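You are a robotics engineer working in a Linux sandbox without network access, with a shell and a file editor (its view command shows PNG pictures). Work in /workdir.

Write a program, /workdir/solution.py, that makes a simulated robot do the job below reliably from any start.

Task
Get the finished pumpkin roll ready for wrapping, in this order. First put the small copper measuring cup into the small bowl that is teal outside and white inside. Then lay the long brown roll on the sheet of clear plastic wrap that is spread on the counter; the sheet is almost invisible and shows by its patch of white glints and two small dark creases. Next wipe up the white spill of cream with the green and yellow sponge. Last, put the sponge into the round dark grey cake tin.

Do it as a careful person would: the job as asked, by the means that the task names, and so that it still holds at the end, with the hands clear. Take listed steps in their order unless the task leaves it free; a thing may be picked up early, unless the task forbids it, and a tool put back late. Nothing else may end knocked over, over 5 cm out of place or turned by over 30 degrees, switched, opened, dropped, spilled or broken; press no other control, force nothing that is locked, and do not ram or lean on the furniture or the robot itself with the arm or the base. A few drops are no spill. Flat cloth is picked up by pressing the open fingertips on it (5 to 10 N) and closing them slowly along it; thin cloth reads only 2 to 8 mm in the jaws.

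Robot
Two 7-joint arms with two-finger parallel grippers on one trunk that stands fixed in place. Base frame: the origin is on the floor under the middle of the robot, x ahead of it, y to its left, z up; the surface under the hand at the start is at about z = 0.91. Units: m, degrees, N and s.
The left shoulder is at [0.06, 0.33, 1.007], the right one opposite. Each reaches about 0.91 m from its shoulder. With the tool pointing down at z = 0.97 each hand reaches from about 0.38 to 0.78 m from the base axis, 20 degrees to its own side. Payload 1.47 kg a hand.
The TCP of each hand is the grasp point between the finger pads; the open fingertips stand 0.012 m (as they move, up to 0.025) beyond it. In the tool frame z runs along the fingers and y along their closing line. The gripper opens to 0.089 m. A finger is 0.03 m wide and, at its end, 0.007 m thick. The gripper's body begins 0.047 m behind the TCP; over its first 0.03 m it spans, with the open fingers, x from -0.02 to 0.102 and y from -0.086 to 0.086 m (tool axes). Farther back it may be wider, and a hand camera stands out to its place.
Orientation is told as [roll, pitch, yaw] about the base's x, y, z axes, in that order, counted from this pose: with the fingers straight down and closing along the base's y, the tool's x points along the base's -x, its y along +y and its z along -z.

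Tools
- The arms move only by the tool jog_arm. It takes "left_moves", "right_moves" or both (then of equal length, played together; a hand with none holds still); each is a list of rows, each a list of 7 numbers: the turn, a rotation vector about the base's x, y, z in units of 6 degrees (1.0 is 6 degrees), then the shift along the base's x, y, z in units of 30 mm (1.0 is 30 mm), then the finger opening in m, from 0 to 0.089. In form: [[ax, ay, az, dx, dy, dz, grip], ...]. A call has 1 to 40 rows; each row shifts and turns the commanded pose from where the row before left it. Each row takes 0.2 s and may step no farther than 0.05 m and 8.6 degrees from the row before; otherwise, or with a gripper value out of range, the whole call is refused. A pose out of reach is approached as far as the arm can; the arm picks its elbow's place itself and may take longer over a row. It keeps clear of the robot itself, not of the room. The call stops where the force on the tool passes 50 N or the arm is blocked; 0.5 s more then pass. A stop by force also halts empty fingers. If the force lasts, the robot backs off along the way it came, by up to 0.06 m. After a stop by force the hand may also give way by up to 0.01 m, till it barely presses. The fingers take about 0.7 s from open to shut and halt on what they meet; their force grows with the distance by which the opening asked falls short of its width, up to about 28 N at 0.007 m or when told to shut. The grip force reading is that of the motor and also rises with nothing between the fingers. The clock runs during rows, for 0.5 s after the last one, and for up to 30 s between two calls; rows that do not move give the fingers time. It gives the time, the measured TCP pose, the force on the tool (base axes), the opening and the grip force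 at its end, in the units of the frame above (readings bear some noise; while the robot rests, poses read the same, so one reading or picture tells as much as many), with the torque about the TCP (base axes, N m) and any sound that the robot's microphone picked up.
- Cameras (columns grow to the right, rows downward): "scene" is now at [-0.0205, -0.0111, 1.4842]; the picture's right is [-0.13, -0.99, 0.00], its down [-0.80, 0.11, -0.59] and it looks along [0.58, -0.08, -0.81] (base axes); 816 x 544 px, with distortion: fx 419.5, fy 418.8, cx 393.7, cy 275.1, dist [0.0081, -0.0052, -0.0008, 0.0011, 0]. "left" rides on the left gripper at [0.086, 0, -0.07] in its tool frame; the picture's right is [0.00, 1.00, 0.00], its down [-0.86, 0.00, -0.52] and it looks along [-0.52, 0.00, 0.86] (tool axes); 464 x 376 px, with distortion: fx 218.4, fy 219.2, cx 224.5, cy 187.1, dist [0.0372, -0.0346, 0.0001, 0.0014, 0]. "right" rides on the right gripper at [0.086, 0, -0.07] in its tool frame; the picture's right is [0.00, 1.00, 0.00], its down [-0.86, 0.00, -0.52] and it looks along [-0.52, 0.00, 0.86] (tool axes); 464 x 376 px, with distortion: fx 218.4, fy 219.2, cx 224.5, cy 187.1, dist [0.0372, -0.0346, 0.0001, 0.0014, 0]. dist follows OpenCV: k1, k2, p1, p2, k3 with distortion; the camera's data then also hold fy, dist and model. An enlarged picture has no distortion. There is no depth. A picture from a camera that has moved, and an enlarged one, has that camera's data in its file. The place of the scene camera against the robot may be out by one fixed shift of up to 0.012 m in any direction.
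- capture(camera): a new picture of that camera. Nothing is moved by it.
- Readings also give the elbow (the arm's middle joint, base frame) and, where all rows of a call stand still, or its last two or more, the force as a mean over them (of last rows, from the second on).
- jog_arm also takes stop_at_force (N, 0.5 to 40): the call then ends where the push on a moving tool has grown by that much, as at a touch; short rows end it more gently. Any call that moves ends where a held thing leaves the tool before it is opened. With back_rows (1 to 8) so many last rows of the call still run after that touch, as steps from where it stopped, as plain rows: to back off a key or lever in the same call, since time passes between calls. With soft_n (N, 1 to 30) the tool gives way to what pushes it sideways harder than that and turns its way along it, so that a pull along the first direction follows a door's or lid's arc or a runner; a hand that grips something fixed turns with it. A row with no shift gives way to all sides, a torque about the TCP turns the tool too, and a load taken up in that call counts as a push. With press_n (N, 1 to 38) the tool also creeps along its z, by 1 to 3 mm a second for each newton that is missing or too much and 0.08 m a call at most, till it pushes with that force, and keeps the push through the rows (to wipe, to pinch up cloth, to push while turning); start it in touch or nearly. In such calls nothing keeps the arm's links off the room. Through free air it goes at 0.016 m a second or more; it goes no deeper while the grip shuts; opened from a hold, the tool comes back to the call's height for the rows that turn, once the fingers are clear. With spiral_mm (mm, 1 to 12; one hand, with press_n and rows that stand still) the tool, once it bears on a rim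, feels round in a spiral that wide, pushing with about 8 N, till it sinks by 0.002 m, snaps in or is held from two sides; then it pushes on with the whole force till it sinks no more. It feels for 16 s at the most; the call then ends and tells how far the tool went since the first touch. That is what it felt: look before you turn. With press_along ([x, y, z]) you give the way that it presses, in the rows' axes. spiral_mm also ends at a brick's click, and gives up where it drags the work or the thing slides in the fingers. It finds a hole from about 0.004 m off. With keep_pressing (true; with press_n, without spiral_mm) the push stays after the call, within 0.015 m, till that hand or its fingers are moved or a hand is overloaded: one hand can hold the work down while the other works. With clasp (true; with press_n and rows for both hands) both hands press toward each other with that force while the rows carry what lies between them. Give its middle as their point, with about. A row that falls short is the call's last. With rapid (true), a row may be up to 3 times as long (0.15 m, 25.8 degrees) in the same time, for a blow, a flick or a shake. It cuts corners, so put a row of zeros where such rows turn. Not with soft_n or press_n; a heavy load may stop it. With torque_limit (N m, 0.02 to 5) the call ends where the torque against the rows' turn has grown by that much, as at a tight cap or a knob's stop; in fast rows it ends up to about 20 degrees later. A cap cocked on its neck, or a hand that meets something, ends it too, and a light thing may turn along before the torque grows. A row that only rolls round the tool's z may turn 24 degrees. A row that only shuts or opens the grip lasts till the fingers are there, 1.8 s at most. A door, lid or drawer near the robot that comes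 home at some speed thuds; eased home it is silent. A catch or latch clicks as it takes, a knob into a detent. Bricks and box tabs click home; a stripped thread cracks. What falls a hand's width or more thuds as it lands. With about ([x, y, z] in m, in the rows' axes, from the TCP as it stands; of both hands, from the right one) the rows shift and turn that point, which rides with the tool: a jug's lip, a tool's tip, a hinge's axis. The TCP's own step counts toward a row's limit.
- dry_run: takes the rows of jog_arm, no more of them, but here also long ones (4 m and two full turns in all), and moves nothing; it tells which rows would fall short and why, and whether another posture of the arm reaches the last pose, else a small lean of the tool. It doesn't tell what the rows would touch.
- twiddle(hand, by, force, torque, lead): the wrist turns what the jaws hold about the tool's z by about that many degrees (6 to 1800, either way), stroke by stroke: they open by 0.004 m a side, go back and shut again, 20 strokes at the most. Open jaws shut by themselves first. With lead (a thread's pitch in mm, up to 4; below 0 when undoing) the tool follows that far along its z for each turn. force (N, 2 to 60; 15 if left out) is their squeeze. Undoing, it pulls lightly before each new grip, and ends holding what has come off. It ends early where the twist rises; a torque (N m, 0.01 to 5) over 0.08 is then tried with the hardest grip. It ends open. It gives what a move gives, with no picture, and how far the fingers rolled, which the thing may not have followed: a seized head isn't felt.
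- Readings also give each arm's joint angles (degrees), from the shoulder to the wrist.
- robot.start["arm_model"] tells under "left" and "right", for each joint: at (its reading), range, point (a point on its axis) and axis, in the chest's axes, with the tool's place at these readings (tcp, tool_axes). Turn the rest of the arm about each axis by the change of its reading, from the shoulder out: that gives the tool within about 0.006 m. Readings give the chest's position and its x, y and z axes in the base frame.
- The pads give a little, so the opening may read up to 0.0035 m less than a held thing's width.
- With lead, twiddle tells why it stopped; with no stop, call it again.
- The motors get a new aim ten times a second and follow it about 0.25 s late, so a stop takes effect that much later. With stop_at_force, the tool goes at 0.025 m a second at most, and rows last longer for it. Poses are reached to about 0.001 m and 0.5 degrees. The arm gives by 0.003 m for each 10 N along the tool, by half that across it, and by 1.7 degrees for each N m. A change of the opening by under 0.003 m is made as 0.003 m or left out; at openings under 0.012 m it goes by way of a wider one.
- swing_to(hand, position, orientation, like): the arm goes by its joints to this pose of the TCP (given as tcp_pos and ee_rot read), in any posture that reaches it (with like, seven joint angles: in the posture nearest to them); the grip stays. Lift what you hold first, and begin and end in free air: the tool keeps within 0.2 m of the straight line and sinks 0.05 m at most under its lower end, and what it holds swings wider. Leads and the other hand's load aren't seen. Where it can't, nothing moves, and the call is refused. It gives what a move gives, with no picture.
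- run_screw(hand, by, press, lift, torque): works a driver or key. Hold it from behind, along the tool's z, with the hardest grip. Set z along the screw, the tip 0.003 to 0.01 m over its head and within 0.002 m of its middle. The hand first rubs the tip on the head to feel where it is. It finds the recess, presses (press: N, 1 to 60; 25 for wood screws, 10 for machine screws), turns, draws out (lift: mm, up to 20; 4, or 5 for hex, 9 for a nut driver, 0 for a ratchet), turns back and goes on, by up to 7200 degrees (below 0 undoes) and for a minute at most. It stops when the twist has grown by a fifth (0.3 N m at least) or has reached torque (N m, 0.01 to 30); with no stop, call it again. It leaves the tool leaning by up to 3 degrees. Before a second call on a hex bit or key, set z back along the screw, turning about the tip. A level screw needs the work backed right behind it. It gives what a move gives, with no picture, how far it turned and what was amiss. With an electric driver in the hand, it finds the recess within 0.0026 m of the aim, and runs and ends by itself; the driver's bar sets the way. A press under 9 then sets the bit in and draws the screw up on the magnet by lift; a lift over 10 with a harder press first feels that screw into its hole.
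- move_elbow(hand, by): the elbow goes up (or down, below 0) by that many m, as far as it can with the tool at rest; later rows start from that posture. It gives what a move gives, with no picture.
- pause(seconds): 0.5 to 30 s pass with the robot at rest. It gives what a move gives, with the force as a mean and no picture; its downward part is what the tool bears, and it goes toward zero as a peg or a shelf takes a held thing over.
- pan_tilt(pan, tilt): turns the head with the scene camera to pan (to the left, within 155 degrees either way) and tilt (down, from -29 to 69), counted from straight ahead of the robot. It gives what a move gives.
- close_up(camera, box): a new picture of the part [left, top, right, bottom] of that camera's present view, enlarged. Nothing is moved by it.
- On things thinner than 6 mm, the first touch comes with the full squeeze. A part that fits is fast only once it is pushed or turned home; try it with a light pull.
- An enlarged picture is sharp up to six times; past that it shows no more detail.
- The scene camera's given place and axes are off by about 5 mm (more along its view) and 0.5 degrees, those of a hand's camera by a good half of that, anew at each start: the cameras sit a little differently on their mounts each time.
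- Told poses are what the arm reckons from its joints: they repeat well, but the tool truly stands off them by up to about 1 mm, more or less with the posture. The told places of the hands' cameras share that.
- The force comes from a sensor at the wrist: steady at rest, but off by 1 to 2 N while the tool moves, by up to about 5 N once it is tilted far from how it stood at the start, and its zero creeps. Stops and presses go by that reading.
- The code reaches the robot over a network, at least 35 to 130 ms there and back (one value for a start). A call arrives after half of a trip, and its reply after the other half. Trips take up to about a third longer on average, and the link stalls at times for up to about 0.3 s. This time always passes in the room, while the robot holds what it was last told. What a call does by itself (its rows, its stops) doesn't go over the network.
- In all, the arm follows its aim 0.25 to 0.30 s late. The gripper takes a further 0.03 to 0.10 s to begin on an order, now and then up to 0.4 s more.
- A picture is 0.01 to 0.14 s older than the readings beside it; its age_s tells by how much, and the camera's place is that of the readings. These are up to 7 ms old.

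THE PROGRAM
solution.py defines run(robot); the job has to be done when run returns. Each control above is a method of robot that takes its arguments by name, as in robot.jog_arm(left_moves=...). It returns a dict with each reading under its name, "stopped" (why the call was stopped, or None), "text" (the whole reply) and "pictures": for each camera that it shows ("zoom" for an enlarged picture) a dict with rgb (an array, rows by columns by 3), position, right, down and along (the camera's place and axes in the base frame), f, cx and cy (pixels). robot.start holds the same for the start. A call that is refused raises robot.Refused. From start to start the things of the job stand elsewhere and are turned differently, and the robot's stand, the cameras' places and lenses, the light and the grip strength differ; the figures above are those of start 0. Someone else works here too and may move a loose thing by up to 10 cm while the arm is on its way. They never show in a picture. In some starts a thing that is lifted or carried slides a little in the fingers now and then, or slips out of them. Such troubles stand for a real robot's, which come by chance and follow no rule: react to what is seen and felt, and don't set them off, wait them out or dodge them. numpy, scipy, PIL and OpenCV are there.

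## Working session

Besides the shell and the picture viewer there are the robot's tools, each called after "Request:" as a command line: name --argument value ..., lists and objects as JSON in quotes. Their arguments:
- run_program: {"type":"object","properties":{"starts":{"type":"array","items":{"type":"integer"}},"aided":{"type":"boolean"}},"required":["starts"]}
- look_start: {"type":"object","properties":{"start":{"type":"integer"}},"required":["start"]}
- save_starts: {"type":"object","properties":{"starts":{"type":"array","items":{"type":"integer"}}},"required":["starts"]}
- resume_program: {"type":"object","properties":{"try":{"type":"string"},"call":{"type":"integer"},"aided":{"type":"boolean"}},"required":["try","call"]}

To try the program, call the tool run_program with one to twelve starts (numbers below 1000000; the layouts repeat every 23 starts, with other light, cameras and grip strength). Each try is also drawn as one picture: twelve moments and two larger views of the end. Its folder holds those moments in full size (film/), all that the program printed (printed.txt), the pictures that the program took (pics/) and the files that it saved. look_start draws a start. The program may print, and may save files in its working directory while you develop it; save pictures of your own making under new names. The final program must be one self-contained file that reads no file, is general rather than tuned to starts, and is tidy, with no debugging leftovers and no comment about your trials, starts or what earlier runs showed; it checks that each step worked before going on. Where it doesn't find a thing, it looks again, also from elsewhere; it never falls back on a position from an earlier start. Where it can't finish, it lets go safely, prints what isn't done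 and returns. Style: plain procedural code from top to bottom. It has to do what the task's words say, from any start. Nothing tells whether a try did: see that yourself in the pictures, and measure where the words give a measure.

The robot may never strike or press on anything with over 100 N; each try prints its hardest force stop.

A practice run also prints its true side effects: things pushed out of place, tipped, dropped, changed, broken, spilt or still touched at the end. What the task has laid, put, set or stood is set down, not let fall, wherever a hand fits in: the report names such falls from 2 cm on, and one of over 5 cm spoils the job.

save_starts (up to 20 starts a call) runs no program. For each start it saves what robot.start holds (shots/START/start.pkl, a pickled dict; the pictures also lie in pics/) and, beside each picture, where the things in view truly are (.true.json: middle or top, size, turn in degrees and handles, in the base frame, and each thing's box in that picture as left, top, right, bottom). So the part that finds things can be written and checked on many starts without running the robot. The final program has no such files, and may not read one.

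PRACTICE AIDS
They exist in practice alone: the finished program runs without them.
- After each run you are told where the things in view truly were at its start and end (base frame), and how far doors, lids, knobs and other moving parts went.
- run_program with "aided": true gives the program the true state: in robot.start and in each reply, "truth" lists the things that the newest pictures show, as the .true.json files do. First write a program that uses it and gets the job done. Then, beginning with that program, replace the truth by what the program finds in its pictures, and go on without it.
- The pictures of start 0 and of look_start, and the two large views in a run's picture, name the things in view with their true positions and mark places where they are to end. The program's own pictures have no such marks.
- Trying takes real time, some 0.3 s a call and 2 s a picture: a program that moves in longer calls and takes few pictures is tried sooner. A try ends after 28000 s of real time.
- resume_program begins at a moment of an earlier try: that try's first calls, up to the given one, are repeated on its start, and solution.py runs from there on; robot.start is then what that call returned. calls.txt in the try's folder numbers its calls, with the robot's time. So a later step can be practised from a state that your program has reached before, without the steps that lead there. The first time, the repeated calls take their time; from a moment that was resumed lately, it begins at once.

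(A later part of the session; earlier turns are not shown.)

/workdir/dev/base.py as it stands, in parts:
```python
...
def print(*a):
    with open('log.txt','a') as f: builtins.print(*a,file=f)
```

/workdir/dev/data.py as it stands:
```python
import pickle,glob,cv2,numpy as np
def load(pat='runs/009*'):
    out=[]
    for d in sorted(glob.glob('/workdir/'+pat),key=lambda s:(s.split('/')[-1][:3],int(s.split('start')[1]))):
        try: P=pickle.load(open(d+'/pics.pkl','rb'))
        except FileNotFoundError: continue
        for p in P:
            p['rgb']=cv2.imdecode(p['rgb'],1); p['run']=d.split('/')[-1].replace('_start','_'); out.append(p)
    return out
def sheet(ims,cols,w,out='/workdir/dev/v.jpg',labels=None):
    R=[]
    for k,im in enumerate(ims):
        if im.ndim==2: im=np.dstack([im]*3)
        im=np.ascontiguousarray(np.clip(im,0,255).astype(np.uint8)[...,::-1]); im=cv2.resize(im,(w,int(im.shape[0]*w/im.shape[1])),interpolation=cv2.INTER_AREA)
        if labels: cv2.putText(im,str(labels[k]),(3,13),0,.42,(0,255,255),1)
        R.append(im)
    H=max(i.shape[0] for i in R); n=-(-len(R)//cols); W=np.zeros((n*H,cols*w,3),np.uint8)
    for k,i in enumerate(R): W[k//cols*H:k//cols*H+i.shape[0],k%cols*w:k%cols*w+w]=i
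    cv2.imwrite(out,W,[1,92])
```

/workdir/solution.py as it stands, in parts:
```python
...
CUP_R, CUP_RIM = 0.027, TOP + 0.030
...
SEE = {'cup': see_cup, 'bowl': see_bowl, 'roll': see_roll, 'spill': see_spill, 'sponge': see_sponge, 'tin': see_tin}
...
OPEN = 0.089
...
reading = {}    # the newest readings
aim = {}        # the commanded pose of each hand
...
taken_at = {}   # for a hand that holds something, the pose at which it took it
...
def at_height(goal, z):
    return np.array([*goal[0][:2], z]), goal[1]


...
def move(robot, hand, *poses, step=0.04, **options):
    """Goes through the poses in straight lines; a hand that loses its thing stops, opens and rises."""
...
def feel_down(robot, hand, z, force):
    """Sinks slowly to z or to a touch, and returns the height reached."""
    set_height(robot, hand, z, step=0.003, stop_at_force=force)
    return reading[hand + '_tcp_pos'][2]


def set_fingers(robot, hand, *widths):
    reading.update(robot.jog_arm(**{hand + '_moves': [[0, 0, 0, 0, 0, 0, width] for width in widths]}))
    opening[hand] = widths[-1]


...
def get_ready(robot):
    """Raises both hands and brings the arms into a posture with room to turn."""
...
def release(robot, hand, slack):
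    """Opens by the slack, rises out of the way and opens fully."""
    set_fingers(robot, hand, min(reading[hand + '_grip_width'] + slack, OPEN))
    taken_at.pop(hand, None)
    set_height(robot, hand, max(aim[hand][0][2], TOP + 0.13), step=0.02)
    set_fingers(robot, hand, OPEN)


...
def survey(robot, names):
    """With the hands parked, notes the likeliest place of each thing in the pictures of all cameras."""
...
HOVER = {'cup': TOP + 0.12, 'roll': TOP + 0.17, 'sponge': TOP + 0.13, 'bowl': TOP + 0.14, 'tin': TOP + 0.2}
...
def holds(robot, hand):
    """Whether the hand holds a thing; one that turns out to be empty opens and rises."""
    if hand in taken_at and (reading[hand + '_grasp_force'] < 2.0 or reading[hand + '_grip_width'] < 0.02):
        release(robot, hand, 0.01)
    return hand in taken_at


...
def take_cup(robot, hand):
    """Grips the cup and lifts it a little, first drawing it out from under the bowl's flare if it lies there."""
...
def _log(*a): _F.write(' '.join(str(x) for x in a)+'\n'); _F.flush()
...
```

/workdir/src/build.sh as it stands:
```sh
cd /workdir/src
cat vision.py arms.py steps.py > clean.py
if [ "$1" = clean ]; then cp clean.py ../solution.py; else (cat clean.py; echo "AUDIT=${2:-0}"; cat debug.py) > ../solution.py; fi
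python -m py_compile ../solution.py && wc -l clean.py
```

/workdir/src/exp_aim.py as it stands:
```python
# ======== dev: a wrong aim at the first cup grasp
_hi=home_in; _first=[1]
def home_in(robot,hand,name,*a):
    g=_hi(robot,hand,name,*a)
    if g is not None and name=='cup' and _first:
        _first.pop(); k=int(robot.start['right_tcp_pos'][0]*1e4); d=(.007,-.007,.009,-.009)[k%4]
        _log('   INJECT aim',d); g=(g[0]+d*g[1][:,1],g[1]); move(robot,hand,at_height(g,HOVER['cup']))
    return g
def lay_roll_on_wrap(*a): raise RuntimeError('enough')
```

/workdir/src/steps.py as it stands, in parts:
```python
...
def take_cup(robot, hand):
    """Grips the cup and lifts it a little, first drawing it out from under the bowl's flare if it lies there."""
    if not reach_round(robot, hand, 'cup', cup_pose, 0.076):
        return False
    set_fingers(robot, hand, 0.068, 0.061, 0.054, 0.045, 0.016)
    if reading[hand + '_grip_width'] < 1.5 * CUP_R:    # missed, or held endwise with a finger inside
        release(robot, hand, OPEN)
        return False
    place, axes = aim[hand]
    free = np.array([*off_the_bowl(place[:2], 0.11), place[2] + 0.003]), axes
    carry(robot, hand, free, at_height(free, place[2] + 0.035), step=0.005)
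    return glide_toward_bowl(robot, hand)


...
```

Request:
run_program --starts '[126,101,102,103,104,105,106,107]' --aided true

```text
start 126: the program ran to its end; ended at 90 s after 71 calls; force stops 0; side effects: copper cup is still touched; sponge was laid on the spill, not wiped over it; picture: runs/022_start126/film.png
truly, at the start (base frame, m): copper measuring cup middle [0.486, -0.498, 0.925], turned 42.0 degrees; cereal bowl middle [0.704, -0.42, 0.944], turned 13.0 degrees; pumpkin roll middle [0.38, -0.161, 0.946]; plastic wrap sheet middle [0.425, -0.396, 0.91], its own corners [[0.245, -0.245, 0.91], [0.312, -0.495, 0.91], [0.605, -0.545, 0.91], [0.536, -0.327, 0.91]], 96% lying open; sponge middle [0.297, 0.192, 0.926]; cake tin middle [0.508, 0.198, 0.947], turned 105.0 degrees; tap lever middle [0.545, -0.093, 0.967], turned to 0.0 degrees (shut 0.0, open 55.0)
truly, at the end (base frame, m): copper measuring cup middle [0.434, -0.4, 1.336], turned -9.0 degrees; cereal bowl middle [0.704, -0.42, 0.944], turned 13.0 degrees; pumpkin roll middle [0.38, -0.161, 0.946]; plastic wrap sheet middle [0.425, -0.396, 0.91], its own corners [[0.245, -0.245, 0.91], [0.312, -0.495, 0.91], [0.605, -0.545, 0.91], [0.536, -0.327, 0.91]], 96% lying open; sponge middle [0.297, 0.192, 0.926]; cake tin middle [0.508, 0.198, 0.947], turned 105.0 degrees
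truly, parts that move: tap lever turns from 0 (shut) to 55 (open) degrees: 0 at the start, 0 to 0 on the way, 0 at the end
Stopped: the cup was not found.
Not done: cup into bowl, roll onto wrap, wiping up the spill, sponge into tin.

start 101: the program ran to its end; ended at 66 s after 41 calls; force stops 0; side effects: sponge was laid on the spill, not wiped over it; picture: runs/022_start101/film.png
truly, at the start (base frame, m): copper measuring cup middle [0.549, -0.528, 0.925], turned 158.0 degrees; cereal bowl middle [0.689, -0.156, 0.944], turned 178.0 degrees; pumpkin roll middle [0.38, -0.161, 0.946]; plastic wrap sheet middle [0.425, -0.396, 0.91], its own corners [[0.245, -0.245, 0.91], [0.312, -0.495, 0.91], [0.605, -0.545, 0.91], [0.536, -0.327, 0.91]], 96% lying open; sponge middle [0.294, 0.193, 0.926]; cake tin middle [0.499, 0.216, 0.947], turned -78.0 degrees; tap lever middle [0.545, -0.093, 0.967], turned to 0.0 degrees (shut 0.0, open 55.0)
truly, at the end (base frame, m): copper measuring cup middle [0.679, -0.166, 0.933], turned -165.0 degrees; cereal bowl middle [0.689, -0.156, 0.944], turned 178.0 degrees; pumpkin roll middle [0.38, -0.161, 0.946]; plastic wrap sheet middle [0.425, -0.396, 0.91], its own corners [[0.245, -0.245, 0.91], [0.312, -0.495, 0.91], [0.605, -0.545, 0.91], [0.536, -0.327, 0.91]], 96% lying open; sponge middle [0.294, 0.193, 0.926]; cake tin middle [0.499, 0.216, 0.947], turned -78.0 degrees
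truly, parts that move: tap lever turns from 0 (shut) to 55 (open) degrees: 0 at the start, 0 to 0 on the way, 0 at the end
Stopped: enough.
Not done: roll onto wrap, wiping up the spill, sponge into tin.

start 102: the program ran to its end; ended at 82 s after 60 calls; force stops 0; side effects: sponge was laid on the spill, not wiped over it; picture: runs/022_start102/film.png
truly, at the start (base frame, m): copper measuring cup middle [0.25, -0.317, 0.925], turned 151.0 degrees; cereal bowl middle [0.686, -0.225, 0.944], turned -90.0 degrees; pumpkin roll middle [0.38, -0.161, 0.946]; plastic wrap sheet middle [0.425, -0.396, 0.91], its own corners [[0.245, -0.245, 0.91], [0.312, -0.495, 0.91], [0.605, -0.545, 0.91], [0.536, -0.327, 0.91]], 96% lying open; sponge middle [0.244, 0.203, 0.926]; cake tin middle [0.489, 0.331, 0.947], turned -116.0 degrees; tap lever middle [0.545, -0.093, 0.967], turned to 0.0 degrees (shut 0.0, open 55.0)
truly, at the end (base frame, m): copper measuring cup middle [0.693, -0.23, 0.933], turned -151.0 degrees; cereal bowl middle [0.686, -0.225, 0.944], turned -90.0 degrees; pumpkin roll middle [0.38, -0.161, 0.946]; plastic wrap sheet middle [0.425, -0.396, 0.91], its own corners [[0.245, -0.245, 0.91], [0.312, -0.495, 0.91], [0.605, -0.545, 0.91], [0.536, -0.327, 0.91]], 96% lying open; sponge middle [0.244, 0.203, 0.926]; cake tin middle [0.489, 0.331, 0.947], turned -116.0 degrees
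truly, parts that move: tap lever turns from 0 (shut) to 55 (open) degrees: 0 at the start, 0 to 0 on the way, 0 at the end
Stopped: enough.
Not done: roll onto wrap, wiping up the spill, sponge into tin.

start 103: the program ran to its end; ended at 80 s after 65 calls; force stops 0; side effects: sponge was laid on the spill, not wiped over it; picture: runs/022_start103/film.png
truly, at the start (base frame, m): copper measuring cup middle [0.485, -0.498, 0.925], turned 42.0 degrees; cereal bowl middle [0.704, -0.42, 0.944], turned 13.0 degrees; pumpkin roll middle [0.38, -0.161, 0.946]; plastic wrap sheet middle [0.425, -0.396, 0.91], its own corners [[0.245, -0.245, 0.91], [0.312, -0.495, 0.91], [0.605, -0.545, 0.91], [0.536, -0.327, 0.91]], 96% lying open; sponge middle [0.297, 0.192, 0.926]; cake tin middle [0.508, 0.198, 0.947], turned 105.0 degrees; tap lever middle [0.545, -0.093, 0.967], turned to 0.0 degrees (shut 0.0, open 55.0)
truly, at the end (base frame, m): copper measuring cup middle [0.725, -0.418, 0.945], turned 25.0 degrees; cereal bowl middle [0.704, -0.42, 0.944], turned 13.0 degrees; pumpkin roll middle [0.38, -0.161, 0.946]; plastic wrap sheet middle [0.425, -0.396, 0.91], its own corners [[0.245, -0.245, 0.91], [0.312, -0.495, 0.91], [0.605, -0.545, 0.91], [0.536, -0.327, 0.91]], 96% lying open; sponge middle [0.297, 0.192, 0.926]; cake tin middle [0.508, 0.198, 0.947], turned 105.0 degrees
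truly, parts that move: tap lever turns from 0 (shut) to 55 (open) degrees: 0 at the start, 0 to 0 on the way, 0 at the end
Stopped: enough.
Not done: roll onto wrap, wiping up the spill, sponge into tin.

start 104: the program ran to its end; ended at 63 s after 41 calls; force stops 0; side effects: sponge was laid on the spill, not wiped over it; picture: runs/022_start104/film.png
truly, at the start (base frame, m): copper measuring cup middle [0.405, -0.532, 0.925], turned 21.0 degrees; cereal bowl middle [0.68, -0.27, 0.944], turned -90.0 degrees; pumpkin roll middle [0.38, -0.161, 0.946]; plastic wrap sheet middle [0.425, -0.396, 0.91], its own corners [[0.245, -0.245, 0.91], [0.312, -0.495, 0.91], [0.605, -0.545, 0.91], [0.536, -0.327, 0.91]], 96% lying open; sponge middle [0.445, 0.083, 0.926]; cake tin middle [0.433, 0.357, 0.947], turned 116.0 degrees; tap lever middle [0.545, -0.093, 0.967], turned to 0.0 degrees (shut 0.0, open 55.0)
truly, at the end (base frame, m): copper measuring cup middle [0.692, -0.263, 0.933], turned 47.0 degrees; cereal bowl middle [0.68, -0.27, 0.944], turned -90.0 degrees; pumpkin roll middle [0.38, -0.161, 0.946]; plastic wrap sheet middle [0.425, -0.396, 0.91], its own corners [[0.245, -0.245, 0.91], [0.312, -0.495, 0.91], [0.605, -0.545, 0.91], [0.536, -0.327, 0.91]], 96% lying open; sponge middle [0.445, 0.083, 0.926]; cake tin middle [0.433, 0.357, 0.947], turned 116.0 degrees
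truly, parts that move: tap lever turns from 0 (shut) to 55 (open) degrees: 0 at the start, 0 to 0 on the way, 0 at the end
Stopped: enough.
Not done: roll onto wrap, wiping up the spill, sponge into tin.

start 105: the program ran to its end; ended at 59 s after 41 calls; force stops 0; side effects: sponge was laid on the spill, not wiped over it; picture: runs/022_start105/film.png
truly, at the start (base frame, m): copper measuring cup middle [0.534, -0.395, 0.925], turned -178.0 degrees; cereal bowl middle [0.68, -0.17, 0.944], turned -90.0 degrees; pumpkin roll middle [0.38, -0.061, 0.946]; plastic wrap sheet middle [0.425, -0.296, 0.91], its own corners [[0.245, -0.145, 0.91], [0.312, -0.395, 0.91], [0.605, -0.445, 0.91], [0.536, -0.227, 0.91]], 96% lying open; sponge middle [0.249, 0.318, 0.926]; cake tin middle [0.47, 0.27, 0.947], turned -90.0 degrees; tap lever middle [0.545, 0.007, 0.967], turned to 0.0 degrees (shut 0.0, open 55.0)
truly, at the end (base frame, m): copper measuring cup middle [0.673, -0.173, 0.933], turned -160.0 degrees; cereal bowl middle [0.68, -0.17, 0.944], turned -90.0 degrees; pumpkin roll middle [0.38, -0.061, 0.946]; plastic wrap sheet middle [0.425, -0.296, 0.91], its own corners [[0.245, -0.145, 0.91], [0.312, -0.395, 0.91], [0.605, -0.445, 0.91], [0.536, -0.227, 0.91]], 96% lying open; sponge middle [0.249, 0.318, 0.926]; cake tin middle [0.47, 0.27, 0.947], turned -90.0 degrees
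truly, parts that move: tap lever turns from 0 (shut) to 55 (open) degrees: 0 at the start, 0 to 0 on the way, 0 at the end
Stopped: enough.
Not done: roll onto wrap, wiping up the spill, sponge into tin.

start 106: the program ran to its end; ended at 63 s after 41 calls; force stops 0; side effects: sponge was laid on the spill, not wiped over it; picture: runs/022_start106/film.png
truly, at the start (base frame, m): copper measuring cup middle [0.56, -0.474, 0.925], turned 125.0 degrees; cereal bowl middle [0.686, -0.216, 0.944], turned -177.0 degrees; pumpkin roll middle [0.38, -0.161, 0.946]; plastic wrap sheet middle [0.425, -0.396, 0.91], its own corners [[0.245, -0.245, 0.91], [0.312, -0.495, 0.91], [0.605, -0.545, 0.91], [0.536, -0.327, 0.91]], 96% lying open; sponge middle [0.3, 0.1, 0.926]; cake tin middle [0.343, 0.266, 0.947], turned 178.0 degrees; tap lever middle [0.545, -0.093, 0.967], turned to 0.0 degrees (shut 0.0, open 55.0)
truly, at the end (base frame, m): copper measuring cup middle [0.679, -0.208, 0.933], turned 165.0 degrees; cereal bowl middle [0.686, -0.216, 0.944], turned -177.0 degrees; pumpkin roll middle [0.38, -0.161, 0.946]; plastic wrap sheet middle [0.425, -0.396, 0.91], its own corners [[0.245, -0.245, 0.91], [0.312, -0.495, 0.91], [0.605, -0.545, 0.91], [0.536, -0.327, 0.91]], 96% lying open; sponge middle [0.3, 0.1, 0.926]; cake tin middle [0.343, 0.266, 0.947], turned 178.0 degrees
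truly, parts that move: tap lever turns from 0 (shut) to 55 (open) degrees: 0 at the start, 0 to 0 on the way, 0 at the end
Stopped: enough.
Not done: roll onto wrap, wiping up the spill, sponge into tin.

start 107: the program ran to its end; ended at 61 s after 41 calls; force stops 0; side effects: sponge was laid on the spill, not wiped over it; picture: runs/022_start107/film.png
truly, at the start (base frame, m): copper measuring cup middle [0.391, -0.361, 0.925], turned 155.0 degrees; cereal bowl middle [0.68, -0.115, 0.944], turned -95.0 degrees; pumpkin roll middle [0.38, -0.161, 0.946]; plastic wrap sheet middle [0.425, -0.396, 0.91], its own corners [[0.245, -0.245, 0.91], [0.312, -0.495, 0.91], [0.605, -0.545, 0.91], [0.536, -0.327, 0.91]], 96% lying open; sponge middle [0.281, 0.195, 0.926]; cake tin middle [0.479, 0.306, 0.947], turned 86.0 degrees; tap lever middle [0.545, -0.093, 0.967], turned to 0.0 degrees (shut 0.0, open 55.0)
truly, at the end (base frame, m): copper measuring cup middle [0.67, -0.113, 0.933], turned 178.0 degrees; cereal bowl middle [0.68, -0.115, 0.944], turned -95.0 degrees; pumpkin roll middle [0.38, -0.161, 0.946]; plastic wrap sheet middle [0.425, -0.396, 0.91], its own corners [[0.245, -0.245, 0.91], [0.312, -0.495, 0.91], [0.605, -0.545, 0.91], [0.536, -0.327, 0.91]], 96% lying open; sponge middle [0.281, 0.195, 0.926]; cake tin middle [0.479, 0.306, 0.947], turned 86.0 degrees
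truly, parts that move: tap lever turns from 0 (shut) to 55 (open) degrees: 0 at the start, 0 to 0 on the way, 0 at the end
Stopped: enough.
Not done: roll onto wrap, wiping up the spill, sponge into tin.
```

```bash
cd /workdir/runs && for d in 022*; do echo "--- $d"; grep -E "INJECT|TRUTH|take_cup/set_fingers|release/set_fingers|see cup.*err" $d/log.txt | awk '/INJECT/{f=1} f' | cut -c1-150 | head -9; done; cd ../dev; python - <<'E'
from data import *
P=[p for r in('runs/022_start126','runs/022_start102','runs/022_start103') for p in [q for q in load(r) if q['cam']=='right'][3:9]]
sheet([p['rgb'] for p in P],6,260,labels=[p['run'][4:]+' '+str(p['n'])+p['tag'] for p in P])
E
```

```text
--- 022_start101
   INJECT aim -0.009
22 31.3 put_in/take_cup/set_fingers r [0.566, -0.525, 0.944] [0, 15, 158] F [0.1, -0.1, 0.3] w 0.0539 27.1  
33 56.5 set_down_in/release/set_fingers r [0.69, -0.159, 0.953] [0, 20, -165] F [0.0, 0.0, 0.1] w 0.0623 0.1  
35 59.2 set_down_in/release/set_fingers r [0.69, -0.159, 1.04] [0, 20, -165] F [-0.1, -0.1, -0.2] w 0.0887 0.0  
   see cup {'xy': [0.694, -0.163], 'score': 1.173, 'yaw': 195.0} err [6.  0.9]
--- 022_start102
   INJECT aim -0.009
22 32.6 put_in/take_cup/set_fingers r [0.258, -0.311, 0.944] [0, 15, 178] F [0.2, 0.0, 2.3] w 0.0264 24.6  
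23 34.0 take_cup/release/set_fingers r [0.258, -0.312, 0.944] [0, 15, 178] F [0.1, 0.6, -0.1] w 0.0888 0.1  
25 36.5 take_cup/release/set_fingers r [0.258, -0.311, 1.04] [0, 15, 178] F [0.0, 0.7, -0.3] w 0.0888 0.0  
   see cup {'xy': [0.255, -0.301], 'score': 0.721, 'yaw': -93.193} err [-7.6  2.9]
   see cup {'xy': [0.26, -0.296], 'score': 0.628, 'yaw': -87.785} err [-2.9  8.6]
41 54.4 put_in/take_cup/set_fingers r [0.261, -0.295, 0.944] [0, 15, 123] F [0.0, 0.6, 0.1] w 0.0548 25.1  
   TRUTH copper measuring cup [0.689, -0.234, 0.947] -> [0.693, -0.23, 0.933] 0
52 71.9 set_down_in/release/set_fingers r [0.684, -0.227, 0.959] [0, 20, -171] F [0.1, 0.5, 0.1] w 0.0624 0.5  
--- 022_start103
   INJECT aim -0.009
   TRUTH copper measuring cup [0.485, -0.498, 0.925] -> [0.445, -0.508, 0.939] 73
22 29.6 put_in/take_cup/set_fingers r [0.48, -0.496, 0.943] [0, 15, -173] F [-0.2, -0.2, -0.1] w 0.0161 0.1  
23 31.0 take_cup/release/set_fingers r [0.48, -0.496, 0.944] [0, 15, -173] F [-0.1, -0.2, 0.1] w 0.0887 0.1  
25 33.4 take_cup/release/set_fingers r [0.48, -0.496, 1.04] [0, 15, -173] F [-0.2, -0.4, 0.1] w 0.0887 0.0  
   see cup {'xy': [0.44, -0.501], 'score': 0.709, 'yaw': -82.265} err [4.1 5.9]
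   see cup {'xy': [0.44, -0.5], 'score': 0.703, 'yaw': -82.562} err [4.1 6.8]
   see cup {'xy': [0.437, -0.503], 'score': 0.617, 'yaw': -85.7} err [0.5 3.6]
43 50.0 put_in/take_cup/set_fingers r [0.437, -0.503, 0.945] [0, 15, 136] F [-0.3, -0.7, 0.4] w 0.0539 22.5  
--- 022_start104
   INJECT aim 0.007
22 29.6 put_in/take_cup/set_fingers r [0.394, -0.54, 0.944] [0, 15, 159] F [0.4, 0.8, 2.0] w 0.0563 28.1  
33 54.4 set_down_in/release/set_fingers r [0.684, -0.27, 0.953] [0, 20, -174] F [0.4, 0.4, -0.1] w 0.0651 0.1  
35 57.0 set_down_in/release/set_fingers r [0.684, -0.271, 1.04] [0, 20, -174] F [0.4, 0.7, -0.5] w 0.0889 0.1  
   see cup {'xy': [0.688, -0.268], 'score': 1.088, 'yaw': 45.0} err [2.1 1.5]
--- 022_start105
   INJECT aim -0.009
22 30.2 put_in/take_cup/set_fingers r [0.547, -0.385, 0.944] [0, 15, 173] F [-0.1, -0.5, 2.5] w 0.0564 23.6  
33 49.8 set_down_in/release/set_fingers r [0.682, -0.169, 0.953] [0, 20, -165] F [0.1, -0.1, 0.2] w 0.0648 0.1  
35 52.8 set_down_in/release/set_fingers r [0.682, -0.169, 1.04] [0, 20, -165] F [0.2, -0.2, 0.1] w 0.0888 0.0  
   see cup {'xy': [0.686, -0.167], 'score': 1.117, 'yaw': 200.0} err [4.5 2.7]
--- 022_start106
   INJECT aim 0.009
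22 31.4 put_in/take_cup/set_fingers r [0.564, -0.489, 0.945] [0, 15, 152] F [1.2, 1.2, 2.4] w 0.0552 27.0  
33 53.3 set_down_in/release/set_fingers r [0.688, -0.215, 0.954] [0, 20, -170] F [0.8, 0.5, -0.4] w 0.0632 0.1  
35 56.3 set_down_in/release/set_fingers r [0.688, -0.215, 1.041] [0, 20, -170] F [0.5, 0.8, -0.6] w 0.0887 0.0  
   see cup {'xy': [0.692, -0.208], 'score': 1.104, 'yaw': 165.0} err [4.  2.3]
--- 022_start107
   INJECT aim 0.009
22 30.4 put_in/take_cup/set_fingers r [0.4, -0.374, 0.944] [0, 15, 173] F [-0.1, 0.2, 2.3] w 0.0559 22.7  
33 51.2 set_down_in/release/set_fingers r [0.679, -0.114, 0.953] [0, 20, -161] F [-0.1, -0.3, 0.1] w 0.0644 0.0  
35 53.8 set_down_in/release/set_fingers r [0.68, -0.115, 1.041] [0, 20, -161] F [-0.1, 0.0, 0.2] w 0.0884 0.1  
   see cup {'xy': [0.679, -0.113], 'score': 1.108, 'yaw': 175.0} err [0.2 0.4]
--- 022_start126
   INJECT aim 0.007
25 31.7 put_in/take_cup/set_fingers r [0.48, -0.512, 0.945] [0, 15, -172] F [0.0, 0.9, 1.7] w 0.0281 26.9  
   TRUTH copper measuring cup [0.497, -0.516, 0.939] -> [0.499, -0.547, 0.95] 79
26 33.2 take_cup/release/set_fingers r [0.48, -0.512, 0.944] [0, 15, -172] F [0.1, 0.0, 0.1] w 0.0888 0.0  
   TRUTH copper measuring cup [0.499, -0.547, 0.95] -> [0.498, -0.547, 1.048] 79
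28 35.8 take_cup/release/set_fingers r [0.48, -0.512, 1.041] [0, 15, -172] F [0.0, -0.1, -0.4] w 0.0888 0.1  
   TRUTH copper measuring cup [0.498, -0.547, 1.048] -> [0.498, -0.547, 1.187] 79
   TRUTH copper measuring cup [0.498, -0.547, 1.187] -> [0.563, -0.438, 1.196] 83
   TRUTH copper measuring cup [0.563, -0.438, 1.196] -> [0.418, -0.52, 1.207] 79
```

View /workdir/dev/v.jpg

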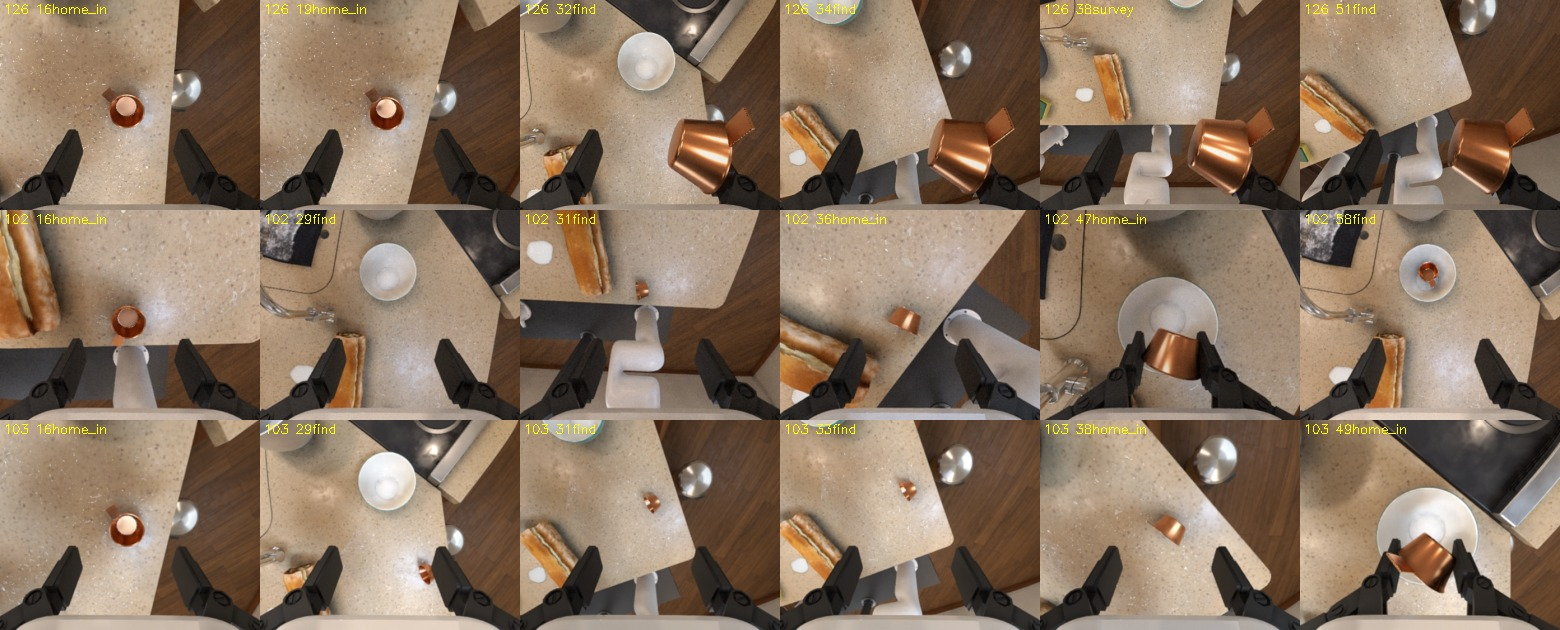

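```bash
cd /workdir/src && python - <<'E'
t=open('steps.py').read()
t=t.replace('''    set_fingers(robot, hand, 0.068, 0.061, 0.054, 0.045, 0.016)
    if reading[hand + '_grip_width'] < 1.5 * CUP_R:    # missed, or held endwise with a finger inside
        release(robot, hand, OPEN)
        return False
    place, axes = aim[hand]
''','''    set_fingers(robot, hand, 0.068, 0.061, 0.054, 0.045, 0.036)
    if reading[hand + '_grip_width'] < 0.038:    # missed, or tipping with a finger inside
        release(robot, hand, 0.04)
        return False
    set_fingers(robot, hand, 0.016)
    place, axes = aim[hand]
''')
open('steps.py','w').write(t)
E
sed -i 's/d=(.007,-.007,.009,-.009)\[k%4\]/d=(.007,-.007,.009,-.009)[k%4]*(1 if k%4==0 else -1)/' exp_aim.py
sh build.sh dev && cat exp_aim.py >> ../solution.py
```

```text
868 clean.py
```

Request:
run_program --starts '[126,103,102,101]' --aided true

```text
start 126: the program ran to its end; ended at 59 s after 45 calls; force stops 0; side effects: sponge was laid on the spill, not wiped over it; picture: runs/023_start126/film.png
truly, at the start (base frame, m): copper measuring cup middle [0.486, -0.498, 0.925], turned 42.0 degrees; cereal bowl middle [0.704, -0.42, 0.944], turned 13.0 degrees; pumpkin roll middle [0.38, -0.161, 0.946]; plastic wrap sheet middle [0.425, -0.396, 0.91], its own corners [[0.245, -0.245, 0.91], [0.312, -0.495, 0.91], [0.605, -0.545, 0.91], [0.536, -0.327, 0.91]], 96% lying open; sponge middle [0.297, 0.192, 0.926]; cake tin middle [0.508, 0.198, 0.947], turned 105.0 degrees; tap lever middle [0.545, -0.093, 0.967], turned to 0.0 degrees (shut 0.0, open 55.0)
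truly, at the end (base frame, m): copper measuring cup middle [0.71, -0.418, 0.933], turned 16.0 degrees; cereal bowl middle [0.704, -0.42, 0.944], turned 13.0 degrees; pumpkin roll middle [0.38, -0.161, 0.946]; plastic wrap sheet middle [0.425, -0.396, 0.91], its own corners [[0.245, -0.245, 0.91], [0.312, -0.495, 0.91], [0.605, -0.545, 0.91], [0.536, -0.327, 0.91]], 96% lying open; sponge middle [0.297, 0.192, 0.926]; cake tin middle [0.508, 0.198, 0.947], turned 105.0 degrees
truly, parts that move: tap lever turns from 0 (shut) to 55 (open) degrees: 0 at the start, 0 to 0 on the way, 0 at the end
Stopped: enough.
Not done: roll onto wrap, wiping up the spill, sponge into tin.

start 103: the program ran to its end; ended at 60 s after 42 calls; force stops 0; side effects: sponge was laid on the spill, not wiped over it; picture: runs/023_start103/film.png
truly, at the start (base frame, m): copper measuring cup middle [0.485, -0.498, 0.925], turned 42.0 degrees; cereal bowl middle [0.704, -0.42, 0.944], turned 13.0 degrees; pumpkin roll middle [0.38, -0.161, 0.946]; plastic wrap sheet middle [0.425, -0.396, 0.91], its own corners [[0.245, -0.245, 0.91], [0.312, -0.495, 0.91], [0.605, -0.545, 0.91], [0.536, -0.327, 0.91]], 96% lying open; sponge middle [0.297, 0.192, 0.926]; cake tin middle [0.508, 0.198, 0.947], turned 105.0 degrees; tap lever middle [0.545, -0.093, 0.967], turned to 0.0 degrees (shut 0.0, open 55.0)
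truly, at the end (base frame, m): copper measuring cup middle [0.714, -0.413, 0.933], turned 26.0 degrees; cereal bowl middle [0.704, -0.42, 0.944], turned 13.0 degrees; pumpkin roll middle [0.38, -0.161, 0.946]; plastic wrap sheet middle [0.425, -0.396, 0.91], its own corners [[0.245, -0.245, 0.91], [0.312, -0.495, 0.91], [0.605, -0.545, 0.91], [0.536, -0.327, 0.91]], 96% lying open; sponge middle [0.297, 0.192, 0.926]; cake tin middle [0.508, 0.198, 0.947], turned 105.0 degrees
truly, parts that move: tap lever turns from 0 (shut) to 55 (open) degrees: 0 at the start, 0 to 0 on the way, 0 at the end
Stopped: enough.
Not done: roll onto wrap, wiping up the spill, sponge into tin.

start 102: the program ran to its end; ended at 89 s after 66 calls; force stops 0; side effects: sponge was laid on the spill, not wiped over it; picture: runs/023_start102/film.png
truly, at the start (base frame, m): copper measuring cup middle [0.25, -0.317, 0.925], turned 151.0 degrees; cereal bowl middle [0.686, -0.225, 0.944], turned -90.0 degrees; pumpkin roll middle [0.38, -0.161, 0.946]; plastic wrap sheet middle [0.425, -0.396, 0.91], its own corners [[0.245, -0.245, 0.91], [0.312, -0.495, 0.91], [0.605, -0.545, 0.91], [0.536, -0.327, 0.91]], 96% lying open; sponge middle [0.244, 0.203, 0.926]; cake tin middle [0.489, 0.331, 0.947], turned -116.0 degrees; tap lever middle [0.545, -0.093, 0.967], turned to 0.0 degrees (shut 0.0, open 55.0)
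truly, at the end (base frame, m): copper measuring cup middle [0.698, -0.226, 0.933], turned -19.0 degrees; cereal bowl middle [0.686, -0.225, 0.944], turned -90.0 degrees; pumpkin roll middle [0.38, -0.161, 0.946]; plastic wrap sheet middle [0.425, -0.396, 0.91], its own corners [[0.245, -0.245, 0.91], [0.312, -0.495, 0.91], [0.605, -0.545, 0.91], [0.536, -0.327, 0.91]], 96% lying open; sponge middle [0.244, 0.203, 0.926]; cake tin middle [0.489, 0.331, 0.947], turned -116.0 degrees
truly, parts that move: tap lever turns from 0 (shut) to 55 (open) degrees: 0 at the start, 0 to 0 on the way, 0 at the end
Stopped: enough.
Not done: roll onto wrap, wiping up the spill, sponge into tin.

start 101: the program ran to its end; ended at 66 s after 42 calls; force stops 0; side effects: sponge was laid on the spill, not wiped over it; picture: runs/023_start101/film.png
truly, at the start (base frame, m): copper measuring cup middle [0.549, -0.528, 0.925], turned 158.0 degrees; cereal bowl middle [0.689, -0.156, 0.944], turned 178.0 degrees; pumpkin roll middle [0.38, -0.161, 0.946]; plastic wrap sheet middle [0.425, -0.396, 0.91], its own corners [[0.245, -0.245, 0.91], [0.312, -0.495, 0.91], [0.605, -0.545, 0.91], [0.536, -0.327, 0.91]], 96% lying open; sponge middle [0.294, 0.193, 0.926]; cake tin middle [0.499, 0.216, 0.947], turned -78.0 degrees; tap lever middle [0.545, -0.093, 0.967], turned to 0.0 degrees (shut 0.0, open 55.0)
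truly, at the end (base frame, m): copper measuring cup middle [0.679, -0.157, 0.933], turned -163.0 degrees; cereal bowl middle [0.689, -0.156, 0.944], turned 178.0 degrees; pumpkin roll middle [0.38, -0.161, 0.946]; plastic wrap sheet middle [0.425, -0.396, 0.91], its own corners [[0.245, -0.245, 0.91], [0.312, -0.495, 0.91], [0.605, -0.545, 0.91], [0.536, -0.327, 0.91]], 96% lying open; sponge middle [0.294, 0.193, 0.926]; cake tin middle [0.499, 0.216, 0.947], turned -78.0 degrees
truly, parts that move: tap lever turns from 0 (shut) to 55 (open) degrees: 0 at the start, 0 to 0 on the way, 0 at the end
Stopped: enough.
Not done: roll onto wrap, wiping up the spill, sponge into tin.
```

```bash
cd /workdir/runs && for d in 023*; do echo "--- $d"; grep -E "INJECT|TRUTH|take_cup/set_fingers|release/set_fingers|see cup.*err" $d/log.txt | awk '/INJECT/{f=1} f' | cut -c1-150 | head -12; done
```

```text
--- 023_start101
   INJECT aim 0.009
22 31.0 put_in/take_cup/set_fingers r [0.56, -0.542, 0.944] [0, 15, 158] F [0.2, 0.5, 0.3] w 0.0549 25.3  
23 31.8 put_in/take_cup/set_fingers r [0.56, -0.542, 0.944] [0, 15, 158] F [0.3, 0.6, 0.7] w 0.0549 24.9  
34 57.5 set_down_in/release/set_fingers r [0.692, -0.156, 0.953] [0, 20, -165] F [0.1, 0.1, 0.0] w 0.0635 0.0  
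36 60.2 set_down_in/release/set_fingers r [0.691, -0.156, 1.04] [0, 20, -165] F [0.0, 0.0, -0.3] w 0.0883 0.0  
   see cup {'xy': [0.694, -0.154], 'score': 1.161, 'yaw': 195.0} err [6.4 0.9]
--- 023_start102
   INJECT aim 0.009
22 29.8 put_in/take_cup/set_fingers r [0.258, -0.329, 0.944] [0, 15, 178] F [0.1, 0.9, 0.2] w 0.054 27.7  
23 30.6 put_in/take_cup/set_fingers r [0.258, -0.329, 0.944] [0, 15, 178] F [0.2, 1.0, 0.1] w 0.054 27.0  
   TRUTH copper measuring cup [0.251, -0.323, 0.964] -> [0.332, -0.304, 0.932] 33
26 37.4 release/set_fingers r [0.334, -0.311, 0.979] [0, 15, 178] F [0.0, 0.7, 0.0] w 0.0276 0.0  
   TRUTH copper measuring cup [0.331, -0.306, 0.93] -> [0.354, -0.333, 0.938] 3
   TRUTH copper measuring cup [0.354, -0.333, 0.938] -> [0.354, -0.339, 0.925] 0
28 40.2 release/set_fingers r [0.334, -0.312, 1.04] [0, 15, 178] F [0.0, 0.6, -0.2] w 0.0884 0.1  
   see cup {'xy': [0.348, -0.33], 'score': 0.922, 'yaw': 280.0} err [-4.2 -0.3]
   see cup {'xy': [0.351, -0.331], 'score': 0.978, 'yaw': 275.0} err [-1.7 -0.5]
   see cup {'xy': [0.352, -0.328], 'score': 0.709, 'yaw': 290.0} err [-0.6  1.7]
46 58.8 put_in/take_cup/set_fingers r [0.352, -0.328, 0.944] [0, 15, 130] F [1.4, 1.6, -0.2] w 0.056 25.2  
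--- 023_start103
   INJECT aim 0.009
22 29.1 put_in/take_cup/set_fingers r [0.482, -0.512, 0.945] [0, 15, -173] F [-0.3, 2.1, 2.5] w 0.0564 27.7  
23 29.9 put_in/take_cup/set_fingers r [0.482, -0.512, 0.945] [0, 15, -173] F [-0.2, 2.0, 2.5] w 0.0564 27.5  
34 49.8 set_down_in/release/set_fingers r [0.706, -0.418, 0.954] [0, 20, 172] F [-0.2, -0.2, 0.0] w 0.0648 0.0  
36 52.6 set_down_in/release/set_fingers r [0.706, -0.419, 1.04] [0, 20, 172] F [-0.3, -0.4, 0.0] w 0.0887 0.2  
   see cup {'xy': [0.706, -0.417], 'score': 1.089, 'yaw': 25.0} err [ 0.3 -0.1]
--- 023_start126
   INJECT aim 0.007
25 31.8 put_in/take_cup/set_fingers r [0.48, -0.512, 0.945] [0, 15, -171] F [-0.3, 2.0, 0.1] w 0.0559 26.5  
26 32.7 put_in/take_cup/set_fingers r [0.48, -0.512, 0.945] [0, 15, -171] F [-0.4, 1.7, 0.2] w 0.0559 26.6  
37 50.9 set_down_in/release/set_fingers r [0.701, -0.419, 0.953] [0, 20, 172] F [0.2, 0.0, 0.3] w 0.0639 0.0  
39 53.5 set_down_in/release/set_fingers r [0.7, -0.419, 1.04] [0, 20, 172] F [-0.2, -0.1, 0.1] w 0.0888 0.0  
   see cup {'xy': [0.7, -0.42], 'score': 1.061, 'yaw': 15.0} err [-0.9  0.5]
```

```bash
cd /workdir/src && cat > exp_aim.py <<'E'
# ======== dev: wrong aims at the cup grasp
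_hi=home_in; _D=[0]
def home_in(robot,hand,name,*a):
    g=_hi(robot,hand,name,*a)
    if g is not None and name=='cup':
        _log('   INJECT aim',_D[0]); g=(g[0]+_D[0]*g[1][:,1],g[1]); move(robot,hand,at_height(g,HOVER['cup']))
    return g
def glide_toward_bowl(robot,hand):
    if holds(robot,hand): feel_down(robot,hand,taken_at[hand][0][2],2); release(robot,hand,.01)
def _run(robot):
    get_ready(robot); survey(robot,SEE)
    try:
        for d in (.007,-.008,.006,-.007,.008,-.009,.007,-.006):
            _D[0]=d; take_cup(robot,'right')
    except RuntimeError as e: print(e)
E
sh build.sh dev && cat exp_aim.py >> ../solution.py
```

```text
868 clean.py
```

Request:
run_program --starts '[126,103,107,105]' --aided true

```text
start 126: the program ran to its end; ended at 242 s after 212 calls; force stops 0; side effects: copper cup is still touched; sponge was laid on the spill, not wiped over it; picture: runs/024_start126/film.png
truly, at the start (base frame, m): copper measuring cup middle [0.486, -0.498, 0.925], turned 42.0 degrees; cereal bowl middle [0.704, -0.42, 0.944], turned 13.0 degrees; pumpkin roll middle [0.38, -0.161, 0.946]; plastic wrap sheet middle [0.425, -0.396, 0.91], its own corners [[0.245, -0.245, 0.91], [0.312, -0.495, 0.91], [0.605, -0.545, 0.91], [0.536, -0.327, 0.91]], 96% lying open; sponge middle [0.297, 0.192, 0.926]; cake tin middle [0.508, 0.198, 0.947], turned 105.0 degrees; tap lever middle [0.545, -0.093, 0.967], turned to 0.0 degrees (shut 0.0, open 55.0)
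truly, at the end (base frame, m): copper measuring cup middle [0.433, -0.411, 1.33], turned -68.0 degrees; cereal bowl middle [0.704, -0.42, 0.944], turned 13.0 degrees; pumpkin roll middle [0.38, -0.161, 0.946]; plastic wrap sheet middle [0.425, -0.395, 0.91], its own corners [[0.245, -0.245, 0.91], [0.312, -0.495, 0.91], [0.603, -0.545, 0.91], [0.536, -0.327, 0.91]], 96% lying open; sponge middle [0.297, 0.192, 0.926]; cake tin middle [0.508, 0.198, 0.947], turned 105.0 degrees
truly, parts that move: tap lever turns from 0 (shut) to 55 (open) degrees: 0 at the start, 0 to 0 on the way, 0 at the end
the cup was not found

start 103: the program ran to its end; ended at 144 s after 126 calls; force stops 0; side effects: sponge was laid on the spill, not wiped over it; picture: runs/024_start103/film.png
truly, at the start (base frame, m): copper measuring cup middle [0.485, -0.498, 0.925], turned 42.0 degrees; cereal bowl middle [0.704, -0.42, 0.944], turned 13.0 degrees; pumpkin roll middle [0.38, -0.161, 0.946]; plastic wrap sheet middle [0.425, -0.396, 0.91], its own corners [[0.245, -0.245, 0.91], [0.312, -0.495, 0.91], [0.605, -0.545, 0.91], [0.536, -0.327, 0.91]], 96% lying open; sponge middle [0.297, 0.192, 0.926]; cake tin middle [0.508, 0.198, 0.947], turned 105.0 degrees; tap lever middle [0.545, -0.093, 0.967], turned to 0.0 degrees (shut 0.0, open 55.0)
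truly, at the end (base frame, m): cereal bowl middle [0.704, -0.42, 0.944], turned 13.0 degrees; pumpkin roll middle [0.38, -0.161, 0.946]; plastic wrap sheet middle [0.425, -0.396, 0.91], its own corners [[0.245, -0.245, 0.91], [0.312, -0.495, 0.91], [0.605, -0.545, 0.91], [0.536, -0.327, 0.91]], 96% lying open; sponge middle [0.297, 0.192, 0.926]; cake tin middle [0.508, 0.198, 0.947], turned 105.0 degrees
truly, parts that move: tap lever turns from 0 (shut) to 55 (open) degrees: 0 at the start, 0 to 0 on the way, 0 at the end
the cup was not found

start 107: the program ran to its end; ended at 208 s after 170 calls; force stops 0; side effects: sponge was laid on the spill, not wiped over it; picture: runs/024_start107/film.png
truly, at the start (base frame, m): copper measuring cup middle [0.391, -0.361, 0.925], turned 155.0 degrees; cereal bowl middle [0.68, -0.115, 0.944], turned -95.0 degrees; pumpkin roll middle [0.38, -0.161, 0.946]; plastic wrap sheet middle [0.425, -0.396, 0.91], its own corners [[0.245, -0.245, 0.91], [0.312, -0.495, 0.91], [0.605, -0.545, 0.91], [0.536, -0.327, 0.91]], 96% lying open; sponge middle [0.281, 0.195, 0.926]; cake tin middle [0.479, 0.306, 0.947], turned 86.0 degrees; tap lever middle [0.545, -0.093, 0.967], turned to 0.0 degrees (shut 0.0, open 55.0)
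truly, at the end (base frame, m): copper measuring cup middle [0.37, -0.346, 0.93], turned 163.0 degrees; cereal bowl middle [0.68, -0.115, 0.944], turned -95.0 degrees; pumpkin roll middle [0.38, -0.161, 0.946]; plastic wrap sheet middle [0.425, -0.396, 0.91], its own corners [[0.245, -0.245, 0.91], [0.312, -0.495, 0.91], [0.605, -0.545, 0.91], [0.536, -0.327, 0.91]], 96% lying open; sponge middle [0.281, 0.195, 0.926]; cake tin middle [0.479, 0.306, 0.947], turned 86.0 degrees; tap lever middle [0.545, -0.093, 0.967], turned to 0.0 degrees (shut 0.0, open 55.0)
truly, parts that move: tap lever turns from 0 (shut) to 55 (open) degrees: 0 at the start, 0 to 0 on the way, 0 at the end

start 105: the program ran to its end; ended at 225 s after 181 calls; force stops 0; side effects: sponge was laid on the spill, not wiped over it; picture: runs/024_start105/film.png
truly, at the start (base frame, m): copper measuring cup middle [0.534, -0.395, 0.925], turned -178.0 degrees; cereal bowl middle [0.68, -0.17, 0.944], turned -90.0 degrees; pumpkin roll middle [0.38, -0.061, 0.946]; plastic wrap sheet middle [0.425, -0.296, 0.91], its own corners [[0.245, -0.145, 0.91], [0.312, -0.395, 0.91], [0.605, -0.445, 0.91], [0.536, -0.227, 0.91]], 96% lying open; sponge middle [0.249, 0.318, 0.926]; cake tin middle [0.47, 0.27, 0.947], turned -90.0 degrees; tap lever middle [0.545, 0.007, 0.967], turned to 0.0 degrees (shut 0.0, open 55.0)
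truly, at the end (base frame, m): copper measuring cup middle [0.561, -0.373, 0.925], turned -172.0 degrees; cereal bowl middle [0.68, -0.17, 0.944], turned -90.0 degrees; pumpkin roll middle [0.38, -0.061, 0.946]; plastic wrap sheet middle [0.425, -0.296, 0.91], its own corners [[0.245, -0.145, 0.91], [0.312, -0.395, 0.91], [0.605, -0.444, 0.91], [0.536, -0.227, 0.91]], 96% lying open; sponge middle [0.249, 0.318, 0.926]; cake tin middle [0.47, 0.27, 0.947], turned -90.0 degrees; tap lever middle [0.545, 0.007, 0.967], turned to 0.0 degrees (shut 0.0, open 55.0)
truly, parts that move: tap lever turns from 0 (shut) to 55 (open) degrees: 0 at the start, 0 to 0 on the way, 0 at the end
```

```bash
cd /workdir/runs && for d in 024*; do echo "--- $d"; grep -E "INJECT|TRUTH|take_cup/set_fingers" $d/log.txt | awk '/INJECT/{printf "\n%s ",$3} /set_fingers/{printf " w=%s f=%s",$(NF-1),$NF} /TRUTH/{printf " [z%s t%s]",$(NF-1),$NF}' | cut -c1-150; echo; done
```

```text
--- 024_start103

0.007  w=0.0564 f=27.2 w=0.0564 f=26.7 [z0.929] t43]
-0.008  w=0.0487 f=25.7 w=0.0487 f=24.8 [z0.928] t38]
0.006  w=0.0539 f=27.2 w=0.0539 f=27.4
-0.007  w=0.0564 f=27.8 w=0.0564 f=27.0 [z0.93] t15] [z0.119] t5] [z0.015] t0]

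--- 024_start105

0.007  w=0.056 f=24.0 w=0.056 f=22.8 [z0.927] t4] [z0.941] t73]
-0.008  w=0.0552 f=21.6 w=0.0552 f=21.6 [z0.941] t74]
0.006  w=0.056 f=23.3 w=0.056 f=23.0
-0.007  w=0.056 f=23.7 w=0.056 f=23.5
0.008  w=0.0536 f=20.9 w=0.0536 f=20.7 [z0.928] t16] [z0.925] t0]
-0.009  w=0.056 f=21.7 w=0.056 f=22.0
0.007  w=0.0564 f=23.8 w=0.0564 f=23.6 [z0.928] t6]
-0.006  w=0.0548 f=20.6 w=0.0548 f=21.3 [z0.926] t4] [z0.925] t0]

--- 024_start107

0.007  w=0.0559 f=22.2 w=0.0559 f=22.2
-0.008  [z0.93] t73] w=0.0355 f=0.1
0.006  w=0.0553 f=21.9 w=0.0553 f=21.7
-0.007  [z0.929] t73] w=0.0355 f=0.1
0.008  w=0.0544 f=20.1 w=0.0544 f=20.4
-0.009  w=0.0541 f=22.7 w=0.0541 f=21.9
0.007  w=0.0547 f=19.9 w=0.0547 f=20.1
-0.006  w=0.0544 f=20.1 w=0.0544 f=20.6

--- 024_start126

0.007  [z0.933] t74] w=0.0361 f=0.1
-0.008  [z0.933] t75] [z0.933] t63] w=0.0552 f=25.5 w=0.0552 f=25.2
0.006  w=0.0545 f=25.6 w=0.0545 f=25.4
-0.007  [z0.929] t71] w=now f=the w=0.0557 f=26.7
0.008  w=0.0541 f=26.9 w=0.0541 f=25.8
-0.009  w=0.0559 f=26.6 w=0.0559 f=26.3 [z0.929] t63] [z0.93] t73]
0.007  w=0.0439 f=13.0 w=0.0253 f=24.3 [z0.932] t74] [z1.029] t74] [z1.041] t74] [z1.18] t74] [z1.195] t79] [z1.33] t70] [z1.189] t88] [z1.217] t63] [
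```

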